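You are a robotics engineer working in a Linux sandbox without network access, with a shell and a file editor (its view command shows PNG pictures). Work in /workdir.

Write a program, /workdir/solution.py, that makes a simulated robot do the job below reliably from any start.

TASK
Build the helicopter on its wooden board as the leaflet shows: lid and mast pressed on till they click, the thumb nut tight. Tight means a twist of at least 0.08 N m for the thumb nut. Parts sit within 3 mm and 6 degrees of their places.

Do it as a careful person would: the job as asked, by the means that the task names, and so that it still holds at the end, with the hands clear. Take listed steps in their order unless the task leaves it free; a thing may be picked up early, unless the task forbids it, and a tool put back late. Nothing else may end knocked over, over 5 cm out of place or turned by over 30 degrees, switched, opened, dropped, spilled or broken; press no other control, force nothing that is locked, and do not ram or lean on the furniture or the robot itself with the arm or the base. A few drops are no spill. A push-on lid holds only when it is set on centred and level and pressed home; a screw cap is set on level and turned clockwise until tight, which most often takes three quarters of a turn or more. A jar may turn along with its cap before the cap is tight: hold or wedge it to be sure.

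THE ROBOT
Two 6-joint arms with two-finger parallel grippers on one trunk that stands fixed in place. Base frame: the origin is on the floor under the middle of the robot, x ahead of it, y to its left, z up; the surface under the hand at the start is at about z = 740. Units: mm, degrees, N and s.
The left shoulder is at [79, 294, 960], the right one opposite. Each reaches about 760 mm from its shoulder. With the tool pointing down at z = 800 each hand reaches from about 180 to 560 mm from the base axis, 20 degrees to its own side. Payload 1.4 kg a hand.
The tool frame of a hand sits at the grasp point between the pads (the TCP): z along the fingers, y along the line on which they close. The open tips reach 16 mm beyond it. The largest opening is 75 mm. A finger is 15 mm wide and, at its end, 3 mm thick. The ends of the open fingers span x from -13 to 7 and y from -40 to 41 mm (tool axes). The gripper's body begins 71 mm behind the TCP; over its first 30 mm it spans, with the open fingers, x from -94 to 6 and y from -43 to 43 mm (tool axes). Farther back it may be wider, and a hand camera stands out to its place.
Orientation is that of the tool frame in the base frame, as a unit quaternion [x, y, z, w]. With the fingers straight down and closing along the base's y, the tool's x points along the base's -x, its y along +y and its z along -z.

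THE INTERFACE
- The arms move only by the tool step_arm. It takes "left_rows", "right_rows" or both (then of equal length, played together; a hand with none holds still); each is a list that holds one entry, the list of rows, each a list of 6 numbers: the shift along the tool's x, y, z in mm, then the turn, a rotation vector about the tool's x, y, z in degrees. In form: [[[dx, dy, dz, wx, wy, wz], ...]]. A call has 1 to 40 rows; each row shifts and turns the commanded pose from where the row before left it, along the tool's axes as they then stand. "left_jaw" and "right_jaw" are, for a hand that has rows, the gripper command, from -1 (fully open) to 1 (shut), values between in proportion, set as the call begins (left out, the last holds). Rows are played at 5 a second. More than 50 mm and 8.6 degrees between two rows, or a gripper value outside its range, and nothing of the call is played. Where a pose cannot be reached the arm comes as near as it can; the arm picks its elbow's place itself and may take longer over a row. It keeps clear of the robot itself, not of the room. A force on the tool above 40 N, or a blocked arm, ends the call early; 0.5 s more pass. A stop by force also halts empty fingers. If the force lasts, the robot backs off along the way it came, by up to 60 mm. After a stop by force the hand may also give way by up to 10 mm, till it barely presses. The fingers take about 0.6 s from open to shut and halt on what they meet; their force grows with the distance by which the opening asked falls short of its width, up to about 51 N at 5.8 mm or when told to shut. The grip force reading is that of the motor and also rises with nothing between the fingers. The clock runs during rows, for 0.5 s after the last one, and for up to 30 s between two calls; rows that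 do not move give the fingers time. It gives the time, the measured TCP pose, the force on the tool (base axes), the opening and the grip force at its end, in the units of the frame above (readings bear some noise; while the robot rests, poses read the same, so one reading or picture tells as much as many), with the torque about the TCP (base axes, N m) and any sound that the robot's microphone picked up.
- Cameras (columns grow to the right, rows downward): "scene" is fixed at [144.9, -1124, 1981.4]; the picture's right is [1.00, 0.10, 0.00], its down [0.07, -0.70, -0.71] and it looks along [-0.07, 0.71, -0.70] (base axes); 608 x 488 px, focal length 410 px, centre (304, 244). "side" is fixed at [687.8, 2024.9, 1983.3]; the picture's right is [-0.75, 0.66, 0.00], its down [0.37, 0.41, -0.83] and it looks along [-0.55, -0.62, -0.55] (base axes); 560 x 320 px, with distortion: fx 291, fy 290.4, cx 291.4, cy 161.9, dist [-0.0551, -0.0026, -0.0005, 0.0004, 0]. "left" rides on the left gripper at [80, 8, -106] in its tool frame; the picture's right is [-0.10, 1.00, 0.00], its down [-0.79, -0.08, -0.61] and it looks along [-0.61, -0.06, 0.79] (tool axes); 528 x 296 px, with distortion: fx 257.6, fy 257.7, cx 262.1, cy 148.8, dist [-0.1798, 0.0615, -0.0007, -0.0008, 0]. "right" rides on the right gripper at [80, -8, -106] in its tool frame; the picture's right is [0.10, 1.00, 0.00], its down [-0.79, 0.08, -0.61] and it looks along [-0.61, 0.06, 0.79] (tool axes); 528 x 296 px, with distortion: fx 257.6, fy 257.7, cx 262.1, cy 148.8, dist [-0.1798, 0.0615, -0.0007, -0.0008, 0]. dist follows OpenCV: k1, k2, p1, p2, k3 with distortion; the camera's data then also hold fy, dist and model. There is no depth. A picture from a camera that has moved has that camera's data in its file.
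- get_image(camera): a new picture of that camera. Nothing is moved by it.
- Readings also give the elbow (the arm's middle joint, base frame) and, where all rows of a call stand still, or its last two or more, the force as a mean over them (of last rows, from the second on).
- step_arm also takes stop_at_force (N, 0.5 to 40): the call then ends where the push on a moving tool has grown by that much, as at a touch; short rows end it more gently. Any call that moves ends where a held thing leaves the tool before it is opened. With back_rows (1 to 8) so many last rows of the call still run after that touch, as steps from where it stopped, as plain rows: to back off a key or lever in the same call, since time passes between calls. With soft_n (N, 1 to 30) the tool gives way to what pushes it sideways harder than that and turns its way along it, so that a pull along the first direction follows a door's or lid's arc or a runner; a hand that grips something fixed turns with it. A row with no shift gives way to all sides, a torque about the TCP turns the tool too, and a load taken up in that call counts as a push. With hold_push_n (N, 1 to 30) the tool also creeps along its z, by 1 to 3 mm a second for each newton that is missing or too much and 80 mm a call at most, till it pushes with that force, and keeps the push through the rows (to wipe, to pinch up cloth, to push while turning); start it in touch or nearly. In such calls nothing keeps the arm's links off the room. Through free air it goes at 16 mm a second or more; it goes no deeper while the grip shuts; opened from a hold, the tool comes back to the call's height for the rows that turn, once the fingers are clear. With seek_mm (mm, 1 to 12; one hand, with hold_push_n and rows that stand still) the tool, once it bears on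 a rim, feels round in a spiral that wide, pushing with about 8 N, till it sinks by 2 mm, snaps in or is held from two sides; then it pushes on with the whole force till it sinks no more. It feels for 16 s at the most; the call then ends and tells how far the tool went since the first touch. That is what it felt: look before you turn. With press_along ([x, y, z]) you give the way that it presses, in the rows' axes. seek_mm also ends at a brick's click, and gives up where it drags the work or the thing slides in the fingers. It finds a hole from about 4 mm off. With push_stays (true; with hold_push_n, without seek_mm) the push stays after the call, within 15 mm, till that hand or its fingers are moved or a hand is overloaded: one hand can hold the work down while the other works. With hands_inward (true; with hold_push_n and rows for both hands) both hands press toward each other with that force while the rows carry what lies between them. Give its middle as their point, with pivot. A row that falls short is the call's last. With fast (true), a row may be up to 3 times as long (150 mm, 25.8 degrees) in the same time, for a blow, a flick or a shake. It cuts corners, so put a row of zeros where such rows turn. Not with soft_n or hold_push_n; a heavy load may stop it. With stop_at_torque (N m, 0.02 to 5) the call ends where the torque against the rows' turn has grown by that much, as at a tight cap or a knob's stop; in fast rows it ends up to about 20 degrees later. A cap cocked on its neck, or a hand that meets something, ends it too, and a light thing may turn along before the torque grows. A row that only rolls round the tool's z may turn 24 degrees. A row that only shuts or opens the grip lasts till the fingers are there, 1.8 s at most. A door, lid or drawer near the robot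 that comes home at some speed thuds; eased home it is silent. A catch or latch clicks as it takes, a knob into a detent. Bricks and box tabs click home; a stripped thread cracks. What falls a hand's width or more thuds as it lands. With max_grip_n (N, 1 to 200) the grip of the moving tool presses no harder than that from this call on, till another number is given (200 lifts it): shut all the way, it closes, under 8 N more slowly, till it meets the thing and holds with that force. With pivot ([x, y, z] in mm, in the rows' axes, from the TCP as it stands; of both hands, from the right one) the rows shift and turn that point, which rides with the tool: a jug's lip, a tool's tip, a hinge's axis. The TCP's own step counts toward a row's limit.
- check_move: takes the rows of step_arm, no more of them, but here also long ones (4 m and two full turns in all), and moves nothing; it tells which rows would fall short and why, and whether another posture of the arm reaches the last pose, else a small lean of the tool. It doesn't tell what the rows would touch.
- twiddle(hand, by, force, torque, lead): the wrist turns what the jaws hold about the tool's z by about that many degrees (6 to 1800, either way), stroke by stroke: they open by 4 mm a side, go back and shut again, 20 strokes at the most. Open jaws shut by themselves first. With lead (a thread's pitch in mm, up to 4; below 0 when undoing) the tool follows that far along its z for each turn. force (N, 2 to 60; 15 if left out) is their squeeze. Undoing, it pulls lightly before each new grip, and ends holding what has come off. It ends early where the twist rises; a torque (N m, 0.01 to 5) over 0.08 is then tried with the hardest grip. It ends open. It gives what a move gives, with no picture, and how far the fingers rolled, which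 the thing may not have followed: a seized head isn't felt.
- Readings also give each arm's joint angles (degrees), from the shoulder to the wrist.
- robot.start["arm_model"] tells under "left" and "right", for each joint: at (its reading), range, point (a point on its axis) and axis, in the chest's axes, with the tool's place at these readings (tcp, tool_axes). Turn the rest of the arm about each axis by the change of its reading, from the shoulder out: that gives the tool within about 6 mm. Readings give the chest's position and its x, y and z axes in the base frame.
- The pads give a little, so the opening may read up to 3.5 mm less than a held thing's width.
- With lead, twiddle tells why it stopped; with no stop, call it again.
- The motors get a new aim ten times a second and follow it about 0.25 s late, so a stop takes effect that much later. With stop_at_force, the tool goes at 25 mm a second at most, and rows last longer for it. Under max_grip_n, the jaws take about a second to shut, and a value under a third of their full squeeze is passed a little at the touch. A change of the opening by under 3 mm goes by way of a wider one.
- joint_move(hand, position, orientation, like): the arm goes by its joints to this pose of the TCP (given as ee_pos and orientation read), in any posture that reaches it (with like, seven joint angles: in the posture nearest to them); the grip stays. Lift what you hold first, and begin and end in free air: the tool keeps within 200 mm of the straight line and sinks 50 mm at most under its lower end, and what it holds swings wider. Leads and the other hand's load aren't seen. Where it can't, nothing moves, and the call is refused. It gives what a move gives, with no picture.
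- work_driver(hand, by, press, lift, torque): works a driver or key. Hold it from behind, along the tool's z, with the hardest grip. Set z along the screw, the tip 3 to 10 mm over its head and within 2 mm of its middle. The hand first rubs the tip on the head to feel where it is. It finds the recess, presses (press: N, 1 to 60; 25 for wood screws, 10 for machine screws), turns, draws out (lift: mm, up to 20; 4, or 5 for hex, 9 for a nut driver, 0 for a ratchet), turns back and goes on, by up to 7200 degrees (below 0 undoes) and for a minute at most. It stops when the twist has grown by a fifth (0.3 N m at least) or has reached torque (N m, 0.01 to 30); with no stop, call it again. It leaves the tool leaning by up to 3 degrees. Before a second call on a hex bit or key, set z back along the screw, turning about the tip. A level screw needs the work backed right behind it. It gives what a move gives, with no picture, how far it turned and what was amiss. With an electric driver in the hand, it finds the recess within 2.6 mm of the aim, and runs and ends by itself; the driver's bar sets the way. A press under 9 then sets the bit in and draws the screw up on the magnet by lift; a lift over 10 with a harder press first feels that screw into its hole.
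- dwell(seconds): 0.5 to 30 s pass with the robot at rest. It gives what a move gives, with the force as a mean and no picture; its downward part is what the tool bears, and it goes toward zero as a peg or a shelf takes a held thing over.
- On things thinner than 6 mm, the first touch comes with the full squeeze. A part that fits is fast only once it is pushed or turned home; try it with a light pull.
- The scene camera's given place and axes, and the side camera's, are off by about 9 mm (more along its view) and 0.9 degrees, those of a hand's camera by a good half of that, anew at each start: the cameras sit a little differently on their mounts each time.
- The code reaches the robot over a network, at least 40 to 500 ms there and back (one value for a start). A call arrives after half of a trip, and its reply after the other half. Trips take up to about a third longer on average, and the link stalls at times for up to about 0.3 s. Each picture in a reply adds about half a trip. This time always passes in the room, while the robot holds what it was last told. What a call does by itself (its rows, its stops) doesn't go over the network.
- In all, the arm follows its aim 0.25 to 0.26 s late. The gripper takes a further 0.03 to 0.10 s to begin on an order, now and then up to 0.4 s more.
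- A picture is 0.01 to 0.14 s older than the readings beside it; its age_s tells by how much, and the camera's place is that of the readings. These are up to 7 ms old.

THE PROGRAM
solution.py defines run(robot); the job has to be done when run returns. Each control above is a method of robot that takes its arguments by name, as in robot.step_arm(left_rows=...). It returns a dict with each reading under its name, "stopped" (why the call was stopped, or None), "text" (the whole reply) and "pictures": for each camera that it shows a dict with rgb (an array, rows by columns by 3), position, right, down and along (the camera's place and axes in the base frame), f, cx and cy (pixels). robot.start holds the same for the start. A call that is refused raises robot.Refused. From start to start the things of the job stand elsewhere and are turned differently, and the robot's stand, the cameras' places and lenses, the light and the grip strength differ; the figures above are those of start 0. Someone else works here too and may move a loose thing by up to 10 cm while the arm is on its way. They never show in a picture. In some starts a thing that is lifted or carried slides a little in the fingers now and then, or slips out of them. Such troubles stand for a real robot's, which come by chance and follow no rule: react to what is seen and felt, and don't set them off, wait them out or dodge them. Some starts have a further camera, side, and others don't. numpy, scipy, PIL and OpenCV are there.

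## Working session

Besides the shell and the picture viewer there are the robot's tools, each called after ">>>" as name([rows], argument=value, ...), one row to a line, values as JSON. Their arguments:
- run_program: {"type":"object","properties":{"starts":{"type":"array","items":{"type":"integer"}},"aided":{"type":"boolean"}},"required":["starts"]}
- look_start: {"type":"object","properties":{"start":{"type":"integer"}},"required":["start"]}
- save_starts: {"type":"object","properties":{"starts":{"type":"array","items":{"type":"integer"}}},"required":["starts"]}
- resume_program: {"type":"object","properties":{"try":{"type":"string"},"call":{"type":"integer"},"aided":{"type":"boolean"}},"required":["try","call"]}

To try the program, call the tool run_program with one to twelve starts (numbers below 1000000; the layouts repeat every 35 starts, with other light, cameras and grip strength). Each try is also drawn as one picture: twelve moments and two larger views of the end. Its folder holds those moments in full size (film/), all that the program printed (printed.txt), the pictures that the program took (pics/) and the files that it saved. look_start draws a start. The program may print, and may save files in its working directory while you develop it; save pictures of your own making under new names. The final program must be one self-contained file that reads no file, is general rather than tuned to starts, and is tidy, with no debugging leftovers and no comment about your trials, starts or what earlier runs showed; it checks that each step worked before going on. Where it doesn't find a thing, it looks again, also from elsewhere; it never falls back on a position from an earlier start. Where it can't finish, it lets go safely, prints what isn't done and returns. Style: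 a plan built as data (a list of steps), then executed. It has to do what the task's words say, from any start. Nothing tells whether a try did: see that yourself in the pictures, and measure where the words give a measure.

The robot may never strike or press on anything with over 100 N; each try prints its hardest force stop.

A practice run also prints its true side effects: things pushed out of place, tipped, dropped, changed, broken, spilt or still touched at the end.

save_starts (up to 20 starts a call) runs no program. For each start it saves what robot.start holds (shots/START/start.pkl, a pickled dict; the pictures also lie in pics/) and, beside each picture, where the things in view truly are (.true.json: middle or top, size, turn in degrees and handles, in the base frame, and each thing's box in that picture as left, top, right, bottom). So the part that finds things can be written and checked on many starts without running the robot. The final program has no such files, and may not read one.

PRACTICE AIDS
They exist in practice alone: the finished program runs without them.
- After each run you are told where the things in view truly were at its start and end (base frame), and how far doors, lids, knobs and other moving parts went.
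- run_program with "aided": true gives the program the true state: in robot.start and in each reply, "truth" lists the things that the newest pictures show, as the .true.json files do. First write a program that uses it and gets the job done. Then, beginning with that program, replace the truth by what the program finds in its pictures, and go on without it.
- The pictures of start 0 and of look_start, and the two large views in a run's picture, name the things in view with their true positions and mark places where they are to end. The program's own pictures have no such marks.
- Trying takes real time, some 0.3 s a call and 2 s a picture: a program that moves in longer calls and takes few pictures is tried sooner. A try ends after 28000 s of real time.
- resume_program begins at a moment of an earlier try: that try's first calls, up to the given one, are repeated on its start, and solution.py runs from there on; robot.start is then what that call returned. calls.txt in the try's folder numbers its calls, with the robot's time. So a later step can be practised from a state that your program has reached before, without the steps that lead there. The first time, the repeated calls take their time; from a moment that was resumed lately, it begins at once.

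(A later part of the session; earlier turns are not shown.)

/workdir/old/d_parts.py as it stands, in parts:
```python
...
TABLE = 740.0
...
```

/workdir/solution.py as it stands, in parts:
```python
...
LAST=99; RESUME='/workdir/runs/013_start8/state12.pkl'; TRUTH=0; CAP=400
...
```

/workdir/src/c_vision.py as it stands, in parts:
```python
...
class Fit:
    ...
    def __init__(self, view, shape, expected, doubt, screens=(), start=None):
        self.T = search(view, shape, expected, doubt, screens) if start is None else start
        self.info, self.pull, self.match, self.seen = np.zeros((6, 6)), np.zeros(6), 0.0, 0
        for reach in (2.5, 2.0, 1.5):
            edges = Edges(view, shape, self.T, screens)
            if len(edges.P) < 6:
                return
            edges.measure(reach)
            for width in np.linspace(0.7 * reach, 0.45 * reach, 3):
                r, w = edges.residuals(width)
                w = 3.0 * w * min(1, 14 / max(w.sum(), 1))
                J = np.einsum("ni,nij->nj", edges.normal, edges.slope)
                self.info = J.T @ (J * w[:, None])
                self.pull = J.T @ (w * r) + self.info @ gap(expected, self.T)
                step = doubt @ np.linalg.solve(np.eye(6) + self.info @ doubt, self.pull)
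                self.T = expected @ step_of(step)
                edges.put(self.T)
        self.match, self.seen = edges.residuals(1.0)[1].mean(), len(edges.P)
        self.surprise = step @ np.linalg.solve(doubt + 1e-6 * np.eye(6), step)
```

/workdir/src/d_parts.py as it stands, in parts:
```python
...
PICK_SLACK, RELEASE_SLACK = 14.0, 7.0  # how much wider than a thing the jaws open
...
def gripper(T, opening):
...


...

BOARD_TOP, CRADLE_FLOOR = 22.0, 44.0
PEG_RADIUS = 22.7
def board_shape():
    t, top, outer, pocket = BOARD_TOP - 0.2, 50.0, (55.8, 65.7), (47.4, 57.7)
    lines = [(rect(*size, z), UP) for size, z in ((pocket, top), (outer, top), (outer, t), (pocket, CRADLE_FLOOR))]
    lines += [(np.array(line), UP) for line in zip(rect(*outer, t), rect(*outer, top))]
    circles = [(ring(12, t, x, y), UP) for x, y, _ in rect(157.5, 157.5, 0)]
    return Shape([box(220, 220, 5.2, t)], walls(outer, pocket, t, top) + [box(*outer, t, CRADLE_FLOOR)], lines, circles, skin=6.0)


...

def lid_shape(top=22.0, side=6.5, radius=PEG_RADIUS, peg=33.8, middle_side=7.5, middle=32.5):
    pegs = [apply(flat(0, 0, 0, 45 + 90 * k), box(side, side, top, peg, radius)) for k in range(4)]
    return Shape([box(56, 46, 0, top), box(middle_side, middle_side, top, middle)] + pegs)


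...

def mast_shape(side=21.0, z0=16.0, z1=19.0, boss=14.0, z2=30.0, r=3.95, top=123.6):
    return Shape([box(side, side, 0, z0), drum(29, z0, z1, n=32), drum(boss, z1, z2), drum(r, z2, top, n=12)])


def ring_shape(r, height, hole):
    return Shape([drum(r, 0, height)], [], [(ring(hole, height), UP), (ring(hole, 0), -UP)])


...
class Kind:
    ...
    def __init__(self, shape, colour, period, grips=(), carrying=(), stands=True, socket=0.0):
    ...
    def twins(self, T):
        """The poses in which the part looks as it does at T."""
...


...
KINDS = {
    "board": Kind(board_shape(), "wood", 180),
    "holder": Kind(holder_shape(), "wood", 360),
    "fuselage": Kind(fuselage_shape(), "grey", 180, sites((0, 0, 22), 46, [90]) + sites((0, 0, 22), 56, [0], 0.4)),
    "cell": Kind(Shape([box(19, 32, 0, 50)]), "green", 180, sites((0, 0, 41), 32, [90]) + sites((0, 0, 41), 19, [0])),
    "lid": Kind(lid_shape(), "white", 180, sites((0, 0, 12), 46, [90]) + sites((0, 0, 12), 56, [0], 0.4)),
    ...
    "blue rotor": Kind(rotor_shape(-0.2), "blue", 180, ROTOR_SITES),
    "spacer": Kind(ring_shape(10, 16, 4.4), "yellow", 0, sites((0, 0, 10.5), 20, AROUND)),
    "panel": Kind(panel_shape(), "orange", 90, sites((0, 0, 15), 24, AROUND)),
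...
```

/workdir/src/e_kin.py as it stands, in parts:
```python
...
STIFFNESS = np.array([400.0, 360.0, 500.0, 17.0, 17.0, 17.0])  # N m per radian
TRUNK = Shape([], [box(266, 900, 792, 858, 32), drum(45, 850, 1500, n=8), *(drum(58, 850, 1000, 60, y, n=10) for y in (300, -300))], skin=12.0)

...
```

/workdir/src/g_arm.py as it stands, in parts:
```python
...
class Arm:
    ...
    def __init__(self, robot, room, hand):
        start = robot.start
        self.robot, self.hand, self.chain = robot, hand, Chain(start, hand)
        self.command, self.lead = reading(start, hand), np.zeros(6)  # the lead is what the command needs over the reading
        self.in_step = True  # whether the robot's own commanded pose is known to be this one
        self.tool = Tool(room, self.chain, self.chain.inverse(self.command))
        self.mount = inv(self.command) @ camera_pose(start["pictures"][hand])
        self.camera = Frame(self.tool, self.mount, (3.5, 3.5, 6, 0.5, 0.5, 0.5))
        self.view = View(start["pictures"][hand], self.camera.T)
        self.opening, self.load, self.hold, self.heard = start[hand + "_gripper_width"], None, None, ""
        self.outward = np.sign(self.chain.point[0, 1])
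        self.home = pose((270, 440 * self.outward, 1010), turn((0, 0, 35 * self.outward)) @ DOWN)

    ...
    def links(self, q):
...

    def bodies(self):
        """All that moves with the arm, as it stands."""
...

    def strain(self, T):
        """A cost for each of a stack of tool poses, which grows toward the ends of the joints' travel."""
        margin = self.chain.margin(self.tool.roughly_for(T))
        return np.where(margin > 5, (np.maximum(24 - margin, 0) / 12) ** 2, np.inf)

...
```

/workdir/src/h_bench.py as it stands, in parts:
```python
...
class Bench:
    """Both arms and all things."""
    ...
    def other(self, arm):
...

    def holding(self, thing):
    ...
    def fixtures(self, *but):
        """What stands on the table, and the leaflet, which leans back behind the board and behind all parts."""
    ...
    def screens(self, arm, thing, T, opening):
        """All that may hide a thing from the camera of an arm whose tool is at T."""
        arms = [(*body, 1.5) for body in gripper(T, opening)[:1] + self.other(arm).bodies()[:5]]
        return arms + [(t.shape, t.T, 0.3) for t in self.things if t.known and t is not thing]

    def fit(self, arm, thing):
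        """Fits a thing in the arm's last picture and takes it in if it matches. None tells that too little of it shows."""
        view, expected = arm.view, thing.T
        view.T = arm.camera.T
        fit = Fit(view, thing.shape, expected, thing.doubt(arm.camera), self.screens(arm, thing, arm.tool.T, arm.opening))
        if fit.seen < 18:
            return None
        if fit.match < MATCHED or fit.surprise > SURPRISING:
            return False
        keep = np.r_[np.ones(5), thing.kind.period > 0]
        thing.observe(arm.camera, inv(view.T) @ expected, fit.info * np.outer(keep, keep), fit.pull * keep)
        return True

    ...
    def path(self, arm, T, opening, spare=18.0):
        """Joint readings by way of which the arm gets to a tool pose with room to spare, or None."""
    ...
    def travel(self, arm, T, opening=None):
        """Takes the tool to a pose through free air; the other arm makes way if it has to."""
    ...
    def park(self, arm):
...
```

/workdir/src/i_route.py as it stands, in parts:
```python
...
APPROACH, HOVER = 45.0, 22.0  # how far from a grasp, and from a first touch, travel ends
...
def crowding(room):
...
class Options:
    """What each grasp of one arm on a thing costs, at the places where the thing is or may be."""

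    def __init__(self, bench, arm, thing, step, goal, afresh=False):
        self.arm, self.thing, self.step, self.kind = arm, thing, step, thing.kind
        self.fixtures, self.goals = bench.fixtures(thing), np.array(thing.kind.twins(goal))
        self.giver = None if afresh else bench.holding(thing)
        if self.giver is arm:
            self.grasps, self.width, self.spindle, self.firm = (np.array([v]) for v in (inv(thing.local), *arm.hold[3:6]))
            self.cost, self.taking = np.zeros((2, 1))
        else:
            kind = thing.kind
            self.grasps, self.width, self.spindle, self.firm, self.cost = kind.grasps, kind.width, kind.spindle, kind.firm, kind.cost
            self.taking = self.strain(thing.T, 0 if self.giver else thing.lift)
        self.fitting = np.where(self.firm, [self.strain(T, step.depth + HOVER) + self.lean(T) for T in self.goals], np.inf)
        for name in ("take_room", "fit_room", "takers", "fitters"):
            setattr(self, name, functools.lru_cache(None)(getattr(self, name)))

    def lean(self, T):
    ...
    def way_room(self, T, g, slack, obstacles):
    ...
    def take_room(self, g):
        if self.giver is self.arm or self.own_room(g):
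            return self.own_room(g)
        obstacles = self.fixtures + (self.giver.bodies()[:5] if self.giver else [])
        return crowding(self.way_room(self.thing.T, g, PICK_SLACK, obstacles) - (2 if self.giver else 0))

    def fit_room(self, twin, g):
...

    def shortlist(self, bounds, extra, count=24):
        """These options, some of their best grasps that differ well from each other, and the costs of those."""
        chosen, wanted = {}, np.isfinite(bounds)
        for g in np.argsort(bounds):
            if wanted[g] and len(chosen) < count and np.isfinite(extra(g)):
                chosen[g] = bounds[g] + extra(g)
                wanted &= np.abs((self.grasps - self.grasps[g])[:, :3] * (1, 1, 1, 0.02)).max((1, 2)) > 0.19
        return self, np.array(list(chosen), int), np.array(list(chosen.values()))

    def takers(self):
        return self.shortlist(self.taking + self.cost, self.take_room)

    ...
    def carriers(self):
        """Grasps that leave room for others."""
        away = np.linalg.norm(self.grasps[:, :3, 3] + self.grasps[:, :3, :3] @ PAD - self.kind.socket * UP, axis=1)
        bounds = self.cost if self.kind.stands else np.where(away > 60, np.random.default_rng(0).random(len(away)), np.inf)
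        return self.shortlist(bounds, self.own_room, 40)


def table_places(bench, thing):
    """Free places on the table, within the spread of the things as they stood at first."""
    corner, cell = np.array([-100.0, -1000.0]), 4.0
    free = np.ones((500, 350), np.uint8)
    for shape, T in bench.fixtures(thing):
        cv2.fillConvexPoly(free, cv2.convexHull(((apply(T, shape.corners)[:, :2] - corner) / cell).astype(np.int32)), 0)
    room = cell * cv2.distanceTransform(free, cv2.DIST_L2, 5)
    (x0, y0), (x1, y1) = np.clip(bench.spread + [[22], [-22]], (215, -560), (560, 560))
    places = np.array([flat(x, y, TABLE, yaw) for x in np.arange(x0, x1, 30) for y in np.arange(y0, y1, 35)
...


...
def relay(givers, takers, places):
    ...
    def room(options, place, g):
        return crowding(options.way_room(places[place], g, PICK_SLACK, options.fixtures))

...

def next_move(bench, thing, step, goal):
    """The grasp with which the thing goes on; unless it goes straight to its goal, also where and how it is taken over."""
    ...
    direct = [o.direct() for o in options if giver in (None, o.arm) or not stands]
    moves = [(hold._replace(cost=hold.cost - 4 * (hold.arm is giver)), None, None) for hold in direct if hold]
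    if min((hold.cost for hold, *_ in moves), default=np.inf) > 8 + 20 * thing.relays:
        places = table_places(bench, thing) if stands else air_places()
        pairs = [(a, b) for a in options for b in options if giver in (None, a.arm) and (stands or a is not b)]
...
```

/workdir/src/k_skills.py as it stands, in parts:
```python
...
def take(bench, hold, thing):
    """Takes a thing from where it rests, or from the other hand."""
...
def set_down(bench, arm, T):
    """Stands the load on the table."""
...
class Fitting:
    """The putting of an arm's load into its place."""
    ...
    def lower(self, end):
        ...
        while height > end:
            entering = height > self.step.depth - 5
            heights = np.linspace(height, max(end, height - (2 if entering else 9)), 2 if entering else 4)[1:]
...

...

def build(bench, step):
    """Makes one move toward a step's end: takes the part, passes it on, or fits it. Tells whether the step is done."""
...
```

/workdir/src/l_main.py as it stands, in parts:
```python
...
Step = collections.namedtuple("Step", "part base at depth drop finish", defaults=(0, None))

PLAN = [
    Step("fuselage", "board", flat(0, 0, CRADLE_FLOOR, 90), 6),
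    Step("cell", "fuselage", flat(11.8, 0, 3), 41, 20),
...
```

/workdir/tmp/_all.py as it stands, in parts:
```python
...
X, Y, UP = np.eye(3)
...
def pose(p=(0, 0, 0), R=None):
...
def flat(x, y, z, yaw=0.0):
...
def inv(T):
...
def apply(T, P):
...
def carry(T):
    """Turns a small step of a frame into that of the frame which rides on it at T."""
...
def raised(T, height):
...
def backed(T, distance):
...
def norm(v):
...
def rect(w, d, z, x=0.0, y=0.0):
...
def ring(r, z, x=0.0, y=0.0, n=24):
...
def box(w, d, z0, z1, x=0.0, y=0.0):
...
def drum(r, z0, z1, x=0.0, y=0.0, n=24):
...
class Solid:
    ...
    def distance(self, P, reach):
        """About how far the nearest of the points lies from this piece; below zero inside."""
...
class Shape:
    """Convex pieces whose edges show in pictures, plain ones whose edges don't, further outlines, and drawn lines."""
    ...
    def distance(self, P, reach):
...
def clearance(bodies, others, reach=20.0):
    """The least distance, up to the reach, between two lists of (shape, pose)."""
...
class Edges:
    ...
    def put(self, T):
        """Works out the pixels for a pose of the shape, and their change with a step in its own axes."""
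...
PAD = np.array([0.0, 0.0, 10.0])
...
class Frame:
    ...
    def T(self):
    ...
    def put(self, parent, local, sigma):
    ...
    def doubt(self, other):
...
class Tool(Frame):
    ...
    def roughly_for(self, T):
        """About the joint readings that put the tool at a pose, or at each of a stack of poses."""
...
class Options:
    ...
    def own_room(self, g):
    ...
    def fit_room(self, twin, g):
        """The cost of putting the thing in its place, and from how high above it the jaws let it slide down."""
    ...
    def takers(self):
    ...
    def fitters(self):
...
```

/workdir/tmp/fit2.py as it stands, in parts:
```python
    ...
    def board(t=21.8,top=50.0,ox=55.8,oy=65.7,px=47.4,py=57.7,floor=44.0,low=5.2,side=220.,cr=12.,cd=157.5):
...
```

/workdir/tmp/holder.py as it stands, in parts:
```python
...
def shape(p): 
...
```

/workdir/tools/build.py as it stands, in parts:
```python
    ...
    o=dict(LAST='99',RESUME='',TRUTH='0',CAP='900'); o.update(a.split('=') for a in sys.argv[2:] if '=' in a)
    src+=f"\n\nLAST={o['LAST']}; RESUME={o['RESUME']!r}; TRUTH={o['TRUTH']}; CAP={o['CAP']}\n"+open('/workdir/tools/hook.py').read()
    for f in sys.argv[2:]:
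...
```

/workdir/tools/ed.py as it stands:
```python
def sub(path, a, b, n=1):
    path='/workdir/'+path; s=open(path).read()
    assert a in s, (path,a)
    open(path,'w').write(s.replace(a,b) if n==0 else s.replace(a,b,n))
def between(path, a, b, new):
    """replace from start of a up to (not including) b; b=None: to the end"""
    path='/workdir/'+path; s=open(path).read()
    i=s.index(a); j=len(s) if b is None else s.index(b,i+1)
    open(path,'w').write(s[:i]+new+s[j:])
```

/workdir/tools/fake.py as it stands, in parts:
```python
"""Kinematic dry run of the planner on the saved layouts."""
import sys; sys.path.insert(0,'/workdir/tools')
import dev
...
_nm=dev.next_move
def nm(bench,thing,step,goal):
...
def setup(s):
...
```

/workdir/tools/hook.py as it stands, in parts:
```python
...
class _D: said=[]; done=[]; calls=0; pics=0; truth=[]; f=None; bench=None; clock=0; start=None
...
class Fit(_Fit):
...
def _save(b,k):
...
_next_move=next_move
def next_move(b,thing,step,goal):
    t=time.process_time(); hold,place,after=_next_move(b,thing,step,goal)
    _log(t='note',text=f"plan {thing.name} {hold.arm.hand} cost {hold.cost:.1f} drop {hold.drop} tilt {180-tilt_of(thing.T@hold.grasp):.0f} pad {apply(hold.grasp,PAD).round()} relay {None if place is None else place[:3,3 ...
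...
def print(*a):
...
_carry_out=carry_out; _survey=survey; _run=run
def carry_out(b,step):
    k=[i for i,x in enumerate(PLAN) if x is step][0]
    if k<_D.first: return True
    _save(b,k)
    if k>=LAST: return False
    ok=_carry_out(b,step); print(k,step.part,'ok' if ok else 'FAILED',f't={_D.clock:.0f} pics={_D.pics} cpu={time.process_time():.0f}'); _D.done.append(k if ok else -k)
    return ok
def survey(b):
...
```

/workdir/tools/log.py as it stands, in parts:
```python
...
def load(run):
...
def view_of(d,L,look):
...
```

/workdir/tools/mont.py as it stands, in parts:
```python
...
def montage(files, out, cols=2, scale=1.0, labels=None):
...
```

```bash
cd /workdir; export OMP_NUM_THREADS=1 OPENBLAS_NUM_THREADS=1; python - <<'EOF'
import sys; sys.path.insert(0,'/workdir/tools')
from ed import *
sub('src/d_parts.py','BOARD_TOP, CRADLE_FLOOR = 22.0, 44.0','BOARD_TOP, CRADLE_FLOOR = 20.0, 42.0')
sub('src/d_parts.py','BOARD_TOP - 0.2, 50.0, (55.8, 65.7), (47.4, 57.7)','BOARD_TOP, 49.4, (56.7, 66.6), (46.0, 56.3)')
sub('src/d_parts.py','box(220, 220, 5.2, t)','box(220, 220, 4, t)')
sub('src/d_parts.py','rect(157.5, 157.5, 0)','rect(158.5, 158.5, 0)')
sub('src/d_parts.py','top=22.0, side=6.5, radius=PEG_RADIUS, peg=33.8, middle_side=7.5, middle=32.5','top=21.7, side=6.7, radius=PEG_RADIUS, peg=34.5, middle_side=7.9, middle=33.4')
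sub('src/d_parts.py','Shape([box(56, 46, 0, top), box(middle_side','Shape([box(56, 46, 0.6, top), box(middle_side')
sub('src/d_parts.py','side=21.0, z0=16.0, z1=19.0, boss=14.0, z2=30.0, r=3.95, top=123.6','side=20.2, z0=16.0, z1=18.3, boss=13.5, z2=31.7, r=3.95, top=123.7')
sub('src/d_parts.py','''Shape([drum(r, 0, height)], [], [(ring(hole, height), UP), (ring(hole, 0), -UP)])''','''Shape([drum(r, 0.3, height - 0.4)], [], [(ring(hole, height - 0.4), UP), (ring(hole, 0.3), -UP)])''')
sub('src/d_parts.py','ring_shape(10, 16, 4.4)','ring_shape(10, 16, 4.2)')
between('src/l_main.py','    Step("fuselage"',']\n\n\ndef carry','''    Step("fuselage", "board", flat(0, 0, CRADLE_FLOOR, 90), 8),
    Step("cell", "fuselage", flat(11.8, 0, 4), 40, 20),
    Step("cell", "fuselage", flat(-11.8, 0, 4), 40, 20),
    Step("lid", "fuselage", flat(0, 0, 38), 15, 0, "click"),
    *(Step("leg", "lid", flat(0, 0, 0, yaw) @ flat(PEG_RADIUS, 0, -60), 13, 6) for yaw in (-45, -135, 45, 135)),
    Step("mast", "lid", flat(0, 0, 22, -90), 14, 0, "click"),
    Step("red rotor", "mast", flat(0, 0, 32, -75), 92, 30),
    Step("spacer", "mast", flat(0, 0, 48), 76, 30),
    Step("blue rotor", "mast", flat(0, 0, 64, 35), 60, 30),
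    Step("spacer", "mast", flat(0, 0, 80), 44, 25),
    Step("panel", "mast", flat(0, 0, 96), 28, 12),
    Step("nut", "mast", flat(0, 0, 112), 12, 0, "screw"),
''')
# fitter
sub('src/c_vision.py','''        self.surprise = step @ np.linalg.solve(doubt + 1e-6 * np.eye(6), step)
''','''        self.surprise = step @ np.linalg.solve(doubt + 1e-6 * np.eye(6), step)
        # An outline may be drawn a little wide or narrow, so its size tells little about its distance.
        sight = np.r_[edges.P.mean(0) - (inv(self.T) @ view.T)[:3, 3], 0, 0, 0]
        along = self.info @ sight
        share = along / (sight @ along + edges.uv.var(0).sum())
        self.info, self.pull = self.info - np.outer(share, along), self.pull - share * (sight @ self.pull)
''')
sub('src/h_bench.py','''        arms = [(*body, 1.5) for body in gripper(T, opening)[:1] + self.other(arm).bodies()[:5]]''',
'''        arms = [(*body, 1.5) for body in gripper(T, opening)[:1] + self.other(arm).bodies()[:5]] + [(BEAM, np.eye(4), 12)]''')
sub('src/e_kin.py','''TRUNK = Shape([], [box(266, 900, 792, 858, 32), drum''','''BEAM = Shape([], [box(266, 900, 792, 858, 32)])
TRUNK = Shape([], [BEAM.corners, drum''')
sub('src/h_bench.py','''        fit = Fit(view, thing.shape, expected, thing.doubt(arm.camera), self.screens(arm, thing, arm.tool.T, arm.opening))''',
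'''        leeway = carry(pose(-thing.shape.middle)) * (0.8, 0.8, 0.8, 0.3, 0.3, 0.5)
        fit = Fit(view, thing.shape, expected, thing.doubt(arm.camera) + leeway @ leeway.T, self.screens(arm, thing, arm.tool.T, arm.opening))''')
sub('src/k_skills.py','entering = height > self.step.depth - 5','entering = height > self.step.depth - 7')
# looming cost, foresight, shunned grasps
sub('src/i_route.py','''    def __init__(self, bench, arm, thing, step, goal, afresh=False):
        self.arm, self.thing, self.step, self.kind = arm, thing, step, thing.kind
        self.fixtures, self.goals = bench.fixtures(thing), np.array(thing.kind.twins(goal))
''','''    def __init__(self, bench, arm, thing, step, goal, afresh=False, coming=()):
        self.arm, self.thing, self.step, self.kind = arm, thing, step, thing.kind
        self.fixtures, self.goals = bench.fixtures(thing) + list(coming), np.array(thing.kind.twins(goal))
        self.tower = [(shape, T) for shape, T in self.fixtures if T[2, 3] > TABLE + 95]
''')
sub('src/i_route.py','''            self.taking = self.strain(thing.T, 0 if self.giver else thing.lift)
''','''            self.taking = self.strain(thing.T, 0 if self.giver else thing.lift) + self.shunned(thing.T)
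''')
sub('src/i_route.py','''self.strain(T, step.depth + HOVER) + self.lean(T) for''','''self.strain(T, step.depth + HOVER) + self.lean(T) + self.shunned(T) for''')
sub('src/i_route.py','''    def strain(self''','''    def shunned(self, T):
        """A cost for grasps that would put the tool near a pose at which it has failed before."""
        tools = T @ self.grasps
        return sum(4 * np.exp(-(((tools - failed)[:, :3] * (3, 3, 3, 0.025)) ** 2).sum((1, 2))) for failed in self.arm.failures)

    def strain(self''')
sub('src/i_route.py','''        obstacles = self.fixtures + (self.giver.bodies()[:5] if self.giver else [])
        return crowding(self.way_room(self.thing.T, g, PICK_SLACK, obstacles) - (2 if self.giver else 0))
''','''        if self.giver:
            return crowding(self.way_room(self.thing.T, g, PICK_SLACK, self.fixtures + self.giver.bodies()[:5]) - 2)
        return self.place_room(self.thing.T, g)

    def place_room(self, T, g):
        """The cost of a grasp at a place away from the board; the arm should pass the mast and the rotors with room to spare."""
        cost, tool, room = crowding(self.way_room(T, g, PICK_SLACK, self.fixtures)), T @ self.grasps[g], 40.0
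        if self.tower and np.isfinite(cost):
            for near in (tool, backed(tool, APPROACH), raised(tool, 50), raised(tool, 110)):
                room = clearance(gripper(near, self.width[g]) + self.arm.links(np.nan_to_num(self.arm.tool.roughly_for(near))), self.tower, room)
        return cost + ((40 - room) / 8) ** 2
''')
sub('src/i_route.py','''        return crowding(options.way_room(places[place], g, PICK_SLACK, options.fixtures))''','''        return options.place_room(places[place], g)''')
sub('src/i_route.py','def table_places(bench, thing):','def table_places(bench, thing, coming):')
sub('src/i_route.py','for shape, T in bench.fixtures(thing):','for shape, T in bench.fixtures(thing) + list(coming):')
between('src/i_route.py','def next_move','    moves = [(hold','''def next_move(bench, thing, step, goal, coming=()):
    """The grasp with which the thing goes on; unless it goes straight to its goal, also where and how it is taken over.
    The coming bodies are those that will have been built up before it goes there."""
    options = [Options(bench, arm, thing, step, goal) for arm in bench.arms]
    giver, stands = bench.holding(thing), thing.kind.stands
    afresh = {o: Options(bench, o.arm, thing, step, goal, True, coming) if o.arm is giver or coming else o for o in options}
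    direct = [(afresh[o] if coming else o).direct() for o in options if not (giver and (coming or stands and giver is not o.arm))]
''')
sub('src/i_route.py','table_places(bench, thing) if stands','table_places(bench, thing, coming) if stands')
sub('src/g_arm.py','''        self.outward =''','''        self.failures = []  # tool poses at which a grasp or a fit has failed
        self.outward =''')
between('src/k_skills.py','def build(',None,'''def pass_on(bench, thing, hold, place, takeover):
    """Brings a thing to a place where it can be grasped anew."""
    thing.relays += 1
    if thing.kind.stands:
        set_down(bench, hold.arm, place)
    else:
        bench.travel(hold.arm, place @ inv(thing.local))
        take(bench, takeover, thing)


def choose(bench, step, goal):
    """The part for a step: the one in hand, or else the nearest."""
    spare = [t for t in bench.things if t.name == step.part and not t.built]
    thing = min(spare, key=lambda t: (not bench.holding(t), not t.known, norm(t.T[:3, 3] - goal[:3, 3])))
    if not thing.known:
        find_again(bench, thing)
    return thing


def build(bench, step):
    """Makes one move toward a step's end: takes the part, passes it on, or fits it. Tells whether the step is done."""
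    base = next(t for t in bench.things if t.name == step.base)
    goal = base.T @ step.at
    thing = choose(bench, step, goal)
    hold, place, takeover = next_move(bench, thing, step, goal)
    try:
        if hold.arm.load is not thing:
            aim = thing.T @ hold.grasp
            take(bench, hold, thing)
        elif place is None:
            aim = goal @ flat(0, 0, 0, hold.spin) @ hold.grasp
            Fitting(bench, hold, step, base).run()
        if place is not None:
            aim = place @ hold.grasp
            pass_on(bench, thing, hold, place, takeover)
    except Trouble:
        hold.arm.failures.append(aim)
        raise
    return thing.built


def lay_out(bench, step):
    """Moves a part that the rotors would later put out of reach. Tells whether none such is left."""
    poses, coming = {"board": bench.board.T}, []
    for earlier in [*itertools.takewhile(lambda other: other is not step, ASSEMBLY), step]:
        poses[earlier.part] = poses[earlier.base] @ earlier.at
        coming.append((KINDS[earlier.part].shape, poses[earlier.part]))
    for thing in sorted((t for t in bench.things if t.name == step.part), key=lambda t: not bench.holding(t)):
        if not thing.known:
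            find_again(bench, thing)
        hold, place, takeover = next_move(bench, thing, step, poses[step.part], coming[:-1])
        if place is not None:
            if hold.arm.load is not thing:
                take(bench, hold, thing)
            pass_on(bench, thing, hold, place, takeover)
            return False
    return True


''')
sub('src/l_main.py','PLAN = [\n','ASSEMBLY = [\n')
between('src/l_main.py','\n\n\ndef carry_out',None,'''
PLAN = [(lay_out, step) for step in ASSEMBLY[-4:]] + [(build, step) for step in ASSEMBLY]


def carry_out(bench, action, step):
    troubles = 0
    for _ in range(16):
        try:
            if action(bench, step):
                return True
        except Trouble as trouble:
            print(f"Trouble: {trouble}.")
            troubles += 1
            if troubles > 4:
                break
    return False


def run(robot):
    bench = Bench(robot)
    survey(bench)
    for number, (action, step) in enumerate(PLAN):
        if not carry_out(bench, action, step) and action is build:
            print("Not done:", ", ".join(left.part for _, left in PLAN[number:]))
            break
    else:
        print("The helicopter is built.")
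    for arm in bench.arms:
        try:
            bench.park(arm)
        except Trouble as trouble:
            print(f"Trouble: {trouble}.")
''')
sub('tools/hook.py','''def carry_out(b,step):
    k=[i for i,x in enumerate(PLAN) if x is step][0]
    if k<_D.first: return True
    _save(b,k)
    if k>=LAST: return False
    ok=_carry_out(b,step);''','''def carry_out(b,action,step):
    k=[i for i,x in enumerate(ASSEMBLY) if x is step][0]
    if action is lay_out: return bool(RESUME) or _carry_out(b,action,step)
    if k<_D.first: return True
    _save(b,k)
    if k>=LAST: return False
    ok=_carry_out(b,action,step);''')
sub('tools/hook.py','''def next_move(b,thing,step,goal):
    t=time.process_time(); hold,place,after=_next_move(b,thing,step,goal)''','''def next_move(b,thing,*a):
    t=time.process_time(); hold,place,after=_next_move(b,thing,*a)''')
EOF
cat tools/fake.py
```

```text
"""Kinematic dry run of the planner on the saved layouts."""
import sys; sys.path.insert(0,'/workdir/tools')
import dev
from dev import *
LAY=pickle.load(open('/workdir/tmp/lay.pkl','rb'))
class Fake:
    def __init__(s,st):
        s.start=st; s.T={h:reading(st,h) for h in('left','right')}; s.w={h:75. for h in s.T}; s.calls=0; s.rows=0; s.pics=0; s.hold={}
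    def step_arm(s,**k):
        s.calls+=1; r={'stopped':None,'heard':'snap'}
        for h in s.T:
            for row in k.get(h+'_rows',[[]])[0]:
                assert norm(row[:3])<=50 and norm(row[3:])<=8.6,row
                s.T[h]=s.T[h]@step_of(np.array(row)); s.rows+=1
            if h+'_jaw' in k: s.w[h]=max((1-k[h+'_jaw'])*37.5,s.hold.get(h,0) if k[h+'_jaw']>0.99 else 0)
            r.update({h+'_ee_pos':s.T[h][:3,3],h+'_orientation':Rotation.from_matrix(s.T[h][:3,:3]).as_quat(),h+'_gripper_width':s.w[h],h+'_ft_force':[0,0,0]})
        return r
def look(self,arm,*w): arm.robot.pics+=1; return [True]*len(w)
dev.Bench.look=look
_take=dev.take
def take(bench,hold,thing):
    hold.arm.robot.hold[hold.arm.hand]=hold.width; _take(bench,hold,thing)
dev.take=take
_nm=dev.next_move
def nm(bench,thing,step,goal):
    t=time.time(); hold,place,after=_nm(bench,thing,step,goal)
    held=bench.holding(thing) is hold.arm
    tilt=180-tilt_of(thing.T@hold.grasp) if not bench.holding(thing) else 180-tilt_of(goal@hold.grasp)
    if not held or place is not None:
        print(f"{hold.arm.hand[0].upper()}{hold.cost:.1f}t{tilt:.0f}"+(f"d{hold.drop}" if hold.drop else '')+(f"@{apply(hold.grasp,PAD)[2]:.0f}" if thing.name=='leg' or 'rotor' in thing.name else '')+('>relay' if place is not None else '')+(f"[{time.time()-t:.0f}s]" if time.time()-t>5 else ''),end=' ',flush=True)
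    return hold,place,after
dev.next_move=nm
_path=dev.Bench.path
def why(b,arm,T,opening):
    q=arm.tool.readings_for(T); load=[(arm.load.shape,T@arm.load.local)] if arm.load else []
    mine=dict(zip(['jaws','hous','upper','fore','wrist','load'],gripper(T,opening)+arm.links(q)+load))
    obs=dict(zip([t.name+str(i) for i,t in enumerate(b.resting())]+['leaflet'],b.fixtures())); obs.update(zip(['ojaws','ohous','oupper','ofore','owrist','oload'],b.other(arm).bodies())); obs['trunk']=(TRUNK,np.eye(4))
    return [f'{i}-{j} {c:.0f}' for i,x in mine.items() for j,y in obs.items() if (j!='trunk' or i not in('upper','fore')) and (c:=clearance([x],[y]))<10],f'margin {arm.chain.margin(q):.0f}'
def path(b,arm,T,opening,spare=18.):
    p=_path(b,arm,T,opening,spare)
    if p is None and spare<18: print('\n   nopath',arm.hand,arm.tool.T[:3,3].round(),why(b,arm,arm.tool.T,opening),'->',T[:3,3].round(),why(b,arm,T,opening))
    return p
dev.Bench.path=path
def setup(s):
    r=Fake(start(s)); b=Bench(r)
    for n,T in LAY[s]:
        t=next(t for t in b.things if t.name==n and not t.known); t.lies_at(T,1,1)
    b.note_spread()
    for a in b.arms: b.park(a)
    return r,b
if __name__=='__main__':
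  for s in map(int,sys.argv[1:]):
    t0=time.time(); r,b=setup(s); print(f'\n#{s} board',b.board.T[:2,3],end=' ')
    for step in PLAN:
        print('|',step.part[:4],end=' ')
        try:
            for k in range(5):
                if dev.build(b,step): break
            else: raise Trouble('loop')
        except Trouble as e:
            print('FAIL',e,end=' ')
            spare=[t for t in b.things if t.name==step.part and not t.built]; t=next((t for t in spare if b.holding(t)),spare[0])
            for a in b.arms:
                a.load=None; q=a.tool.readings_for(a.home); a.command=r.T[a.hand]=a.chain.forward(q); a.tool.read(q)
            t.put(next(x for x in b.things if x.name==step.base),step.at,np.zeros(6)+.1); t.built=t.known=True
    print(f'calls {r.calls} rows {r.rows} pics {r.pics} cpu {time.time()-t0:.0f}')
```

```bash
cd /workdir; export OMP_NUM_THREADS=1 OPENBLAS_NUM_THREADS=1; python - <<'EOF'
import sys; sys.path.insert(0,'/workdir/tools')
from ed import *
sub('tools/fake.py','''def nm(bench,thing,step,goal):
    t=time.time(); hold,place,after=_nm(bench,thing,step,goal)''','''def nm(bench,thing,step,goal,coming=()):
    t=time.time(); hold,place,after=_nm(bench,thing,step,goal,coming)
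    if coming and place is None: return hold,place,after''')
sub('tools/fake.py','''    for step in PLAN:
        print('|',step.part[:4],end=' ')''','''    for action,step in PLAN:
        print('|',step.part[:4] if action is build else '',end=' ')''')
sub('tools/fake.py','if dev.build(b,step): break','if action(b,step): break')
sub('tools/fake.py','''            print('FAIL',e,end=' ')
''','''            print('FAIL',e,end=' ')
            if action is not build: continue
''')
sub('tools/fake.py','''    hold.arm.robot.hold[hold.arm.hand]=hold.width; _take''','''    hold.arm.robot.hold[hold.arm.hand]=hold.width; _take''')
EOF
(python tools/fake.py 26 3 > tmp/dry_b.txt 2>&1 &); python tools/fake.py 8 29 > tmp/dry_a.txt 2>&1; sleep 20; cat tmp/dry_a.txt tmp/dry_b.txt | cut -c1-900
```

```text
#8 board [415. -20.] |  |  |  |  | fuse R1.0t6 | cell L1.2t12d12 | cell L1.5t12d12 | lid L1.0t12 | leg L9.6t66@82>relay | leg R9.4t66@67>relay | leg L2.0t18d6@92 | leg L3.4t12d6@92 | mast R0.3t24 | red  R2.7t30d3@10 | spac L6.4t42d6 | blue R1.7t24@10 | spac R2.1t24d6[6s] | pane R0.3t24 | nut R2.0t30 calls 357 rows 2320 pics 205 cpu 43

#29 board [515.  30.] |  |  |  |  | fuse L0.3t24 | cell L1.6t24d16 | cell L1.8t30d16 | lid L1.6t24 | leg L9.4t60@67>relay | leg L18.1t60@82>relay R6.3t80@27>relay | leg L2.2t24d6@92 | leg FAIL no grasp of the leg is within reach | mast L0.4t30 | red  R2.8t42d6@10 | spac L2.4t30d6 | blue R2.4t36@10 | spac L2.4t30d6 | pane R0.8t36 | nut L2.0t30 calls 340 rows 2214 pics 197 cpu 31

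#26 board [465.  30.] |  |  |  |  R7.0t0>relay[7s] | fuse L0.1t12 | cell L1.3t12d12 | cell L1.6t18d16 | lid L1.1t12 | leg L9.1t66@67>relay | leg L18.0t60@82>relay R6.2t80@27>relay | leg L2.2t18d6@92 | leg L3.0t18d6@92 | mast L0.3t24 | red  R2.8t42d6@10 | spac L2.2t24d6[6s] | blue R2.0t30@11 | spac R2.3t30d6 | pane R0.4t30 | nut L1.9t24 calls 372 rows 2354 pics 215 cpu 48

#3 board [465. -20.] |  |  |  |  R7.0t0>relay | fuse R0.1t12 | cell R1.5t18d16 | cell L1.6t24d12 | lid L1.4t18 | leg L8.8t72@82>relay | leg R9.6t66@67>relay | leg L2.0t18d6@92 | leg FAIL no grasp of the leg is within reach | mast R0.3t24 | red  R2.8t30d3@19 | spac R2.3t24d6 | blue R2.0t30@10 | spac R2.3t24d6 | pane R0.4t30 | nut R2.0t24 calls 342 rows 2196 pics 197 cpu 42
```

```bash
cd /workdir; export OMP_NUM_THREADS=1 OPENBLAS_NUM_THREADS=1; cat > tmp/dbg.py <<'EOF'
import sys; sys.path.insert(0,'/workdir/tools')
from fake import *
def upto(s,n):
    r,b=setup(s)
    for step in ASSEMBLY[:n]:
        base=next(x for x in b.things if x.name==step.base)
        t=dev.choose(b,step,base.T@step.at); t.put(base,step.at,np.zeros(6)+.1); t.built=True
    step=ASSEMBLY[n]; base=next(x for x in b.things if x.name==step.base); goal=base.T@step.at
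    return b,step,goal,dev.choose(b,step,goal)
if __name__=='__main__':
  for s in (3,29):
    b,step,goal,t=upto(s,7)
    O=[Options(b,a,t,step,goal) for a in b.arms]
    for o in O:
        for nm_,l in (('takers',o.takers()),('fitters',o.fitters())):
            print(s,o.arm.hand,nm_,[(int(apply(o.grasps[g],PAD)[2]),o.grasps[g][:3,2].round(1).tolist(),int(o.grasps[g][1,1]>0),round(c,1)) for g,c in zip(l[1],l[2])][:9],len(l[1]))
    o=O[1]; ok=np.flatnonzero(np.isfinite(o.fitting[0]))
    print([(o.grasps[g][:3,2].round(1).tolist(),round(o.fitting[0][g],1),o.own_room(g),o.fit_room(0,g)[0]) for g in ok])
EOF
python tmp/dbg.py | sed 's/np.float64//g'
```

```text
3 left takers [(92, [-0.3, 0.0, -1.0], 0, (1.2)), (92, [-0.5, 0.0, -0.9], 0, (1.4)), (92, [-0.7, 0.0, -0.7], 0, (1.5)), (92, [-1.0, 0.0, -0.3], 0, (0.9)), (81, [-0.5, 0.2, -0.9], 0, (1.9)), (81, [-0.7, 0.5, -0.6], 0, (1.9)), (81, [-0.7, 0.3, -0.7], 0, (1.8)), (81, [-0.9, 0.3, -0.4], 0, (1.8)), (81, [-0.3, 0.0, -1.0], 0, (1.8))] 24
3 left fitters [] 0
3 right takers [] 0
3 right fitters [(92, [-0.2, 0.0, -1.0], 0, (1.2)), (92, [-0.4, 0.0, -0.9], 0, (0.9)), (92, [-0.7, 0.0, -0.7], 0, (1.3)), (92, [-0.9, 0.0, -0.5], 0, (2.0)), (92, [-1.0, 0.0, -0.3], 0, (2.4))] 5
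[([-0.1, 0.0, -1.0], (0.7), 0.0, (1.5864839814933516)), ([-0.2, 0.0, -1.0], (0.1), 0.0, (1.1587622890719176)), ([-0.3, 0.0, -1.0], (0.1), 0.0, (0.7370488455478655)), ([-0.4, 0.0, -0.9], (0.3), 0.0, (0.594689370285429)), ([-0.5, 0.0, -0.9], (0.4), 0.0, (0.5586024107139776)), ([-0.6, 0.0, -0.8], (0.6), 0.0, (0.5548320453771879)), ([-0.7, 0.0, -0.7], (0.8), 0.0, (0.5403008453656942)), ([-0.7, 0.0, -0.7], (1.0), 0.0, (0.5152249890016284)), ([-0.8, 0.0, -0.6], (1.2), 0.0, (0.5033092680180931)), ([-0.9, 0.0, -0.5], (1.5), 0.0, (0.500824120603659)), ([-0.9, 0.0, -0.4], (1.8), 0.0, (0.47966940859012197)), ([-1.0, 0.0, -0.3], (2.1), 0.0, (0.36458922110522696)), ([-1.0, 0.0, -0.2], (2.8), 0.0, (0.2568325464849126))]
29 left takers [(92, [-0.5, 0.0, -0.9], 0, (1.4)), (92, [-0.7, 0.0, -0.7], 0, (1.5)), (92, [-1.0, 0.0, -0.3], 0, (0.9)), (81, [-0.5, 0.2, -0.9], 0, (1.8)), (81, [-0.8, 0.3, -0.6], 0, (1.8)), (81, [-0.8, 0.0, -0.6], 0, (1.8)), (81, [-0.6, 0.0, -0.8], 0, (1.8)), (81, [-0.7, -0.3, -0.7], 0, (1.8)), (81, [-0.5, -0.2, -0.9], 0, (1.8))] 24
29 left fitters [] 0
29 right takers [] 0
29 right fitters [(92, [-0.4, 0.0, -0.9], 0, (0.9)), (92, [-0.7, 0.0, -0.7], 0, (1.3)), (92, [-0.9, 0.0, -0.5], 0, (2.0)), (92, [-1.0, 0.0, -0.3], 0, (2.4)), (92, [-1.0, 0.0, -0.1], 0, (4.2))] 5
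[([-0.4, 0.0, -0.9], (0.3), 0.0, (0.5946893702854205)), ([-0.5, 0.0, -0.9], (0.4), 0.0, (0.558602410713971)), ([-0.6, 0.0, -0.8], (0.6), 0.0, (0.5548320453771879)), ([-0.7, 0.0, -0.7], (0.8), 0.0, (0.5403008453656942)), ([-0.7, 0.0, -0.7], (1.0), 0.0, (0.5152249890016286)), ([-0.8, 0.0, -0.6], (1.2), 0.0, (0.5033092680180931)), ([-0.9, 0.0, -0.5], (1.5), 0.0, (0.500824120603659)), ([-0.9, 0.0, -0.4], (1.8), 0.0, (0.4796694085901203)), ([-1.0, 0.0, -0.3], (2.1), 0.0, (0.36458922110522757)), ([-1.0, 0.0, -0.2], (2.4), 0.0, (0.2568325464849126)), ([-1.0, 0.0, -0.1], (3.7), 0.0, (0.5760271677719638))]
```

```bash
cd /workdir; export OMP_NUM_THREADS=1 OPENBLAS_NUM_THREADS=1; python - <<'EOF'
import sys; sys.path.insert(0,'/workdir/tools')
from ed import *
sub('src/i_route.py','def shortlist(self, bounds, extra, count=24):','def shortlist(self, bounds, extra, count=24, apart=0.19):')
sub('src/i_route.py','.max((1, 2)) > 0.19','.max((1, 2)) > apart')
sub('src/i_route.py','return self.shortlist(self.taking + self.cost, self.take_room)','return self.shortlist(self.taking + self.cost, self.take_room, *(() if self.kind.stands else (80, 0.33)))')
sub('src/i_route.py','return self.shortlist(bounds, self.own_room, 40)','return self.shortlist(bounds, self.own_room, 40, 0.33)')
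EOF
(python tools/fake.py $(seq 0 2 34) > tmp/dry_b.txt 2>&1 &); (python tools/fake.py $(seq 1 2 33) > tmp/dry_a.txt 2>&1 &) ; python - <<'EOF'
import sys; sys.path.insert(0,'/workdir/tools')
from log import *
d,L=load('013_start13')
looks=[e for e in L if e['t']=='look'][:14]
ims=[cv2.resize(view_of(d,L,e).rgb[::-1,::-1,::-1].astype(np.uint8),None,fx=1,fy=1) for e in looks[:3]+looks[3:6]+looks[7:13]]
montage(ims,'/workdir/tmp/m.png',3,1,[str(k) for k in (0,1,2,3,4,5,7,8,9,10,11,12)])
EOF
```

```text
(no output)
```

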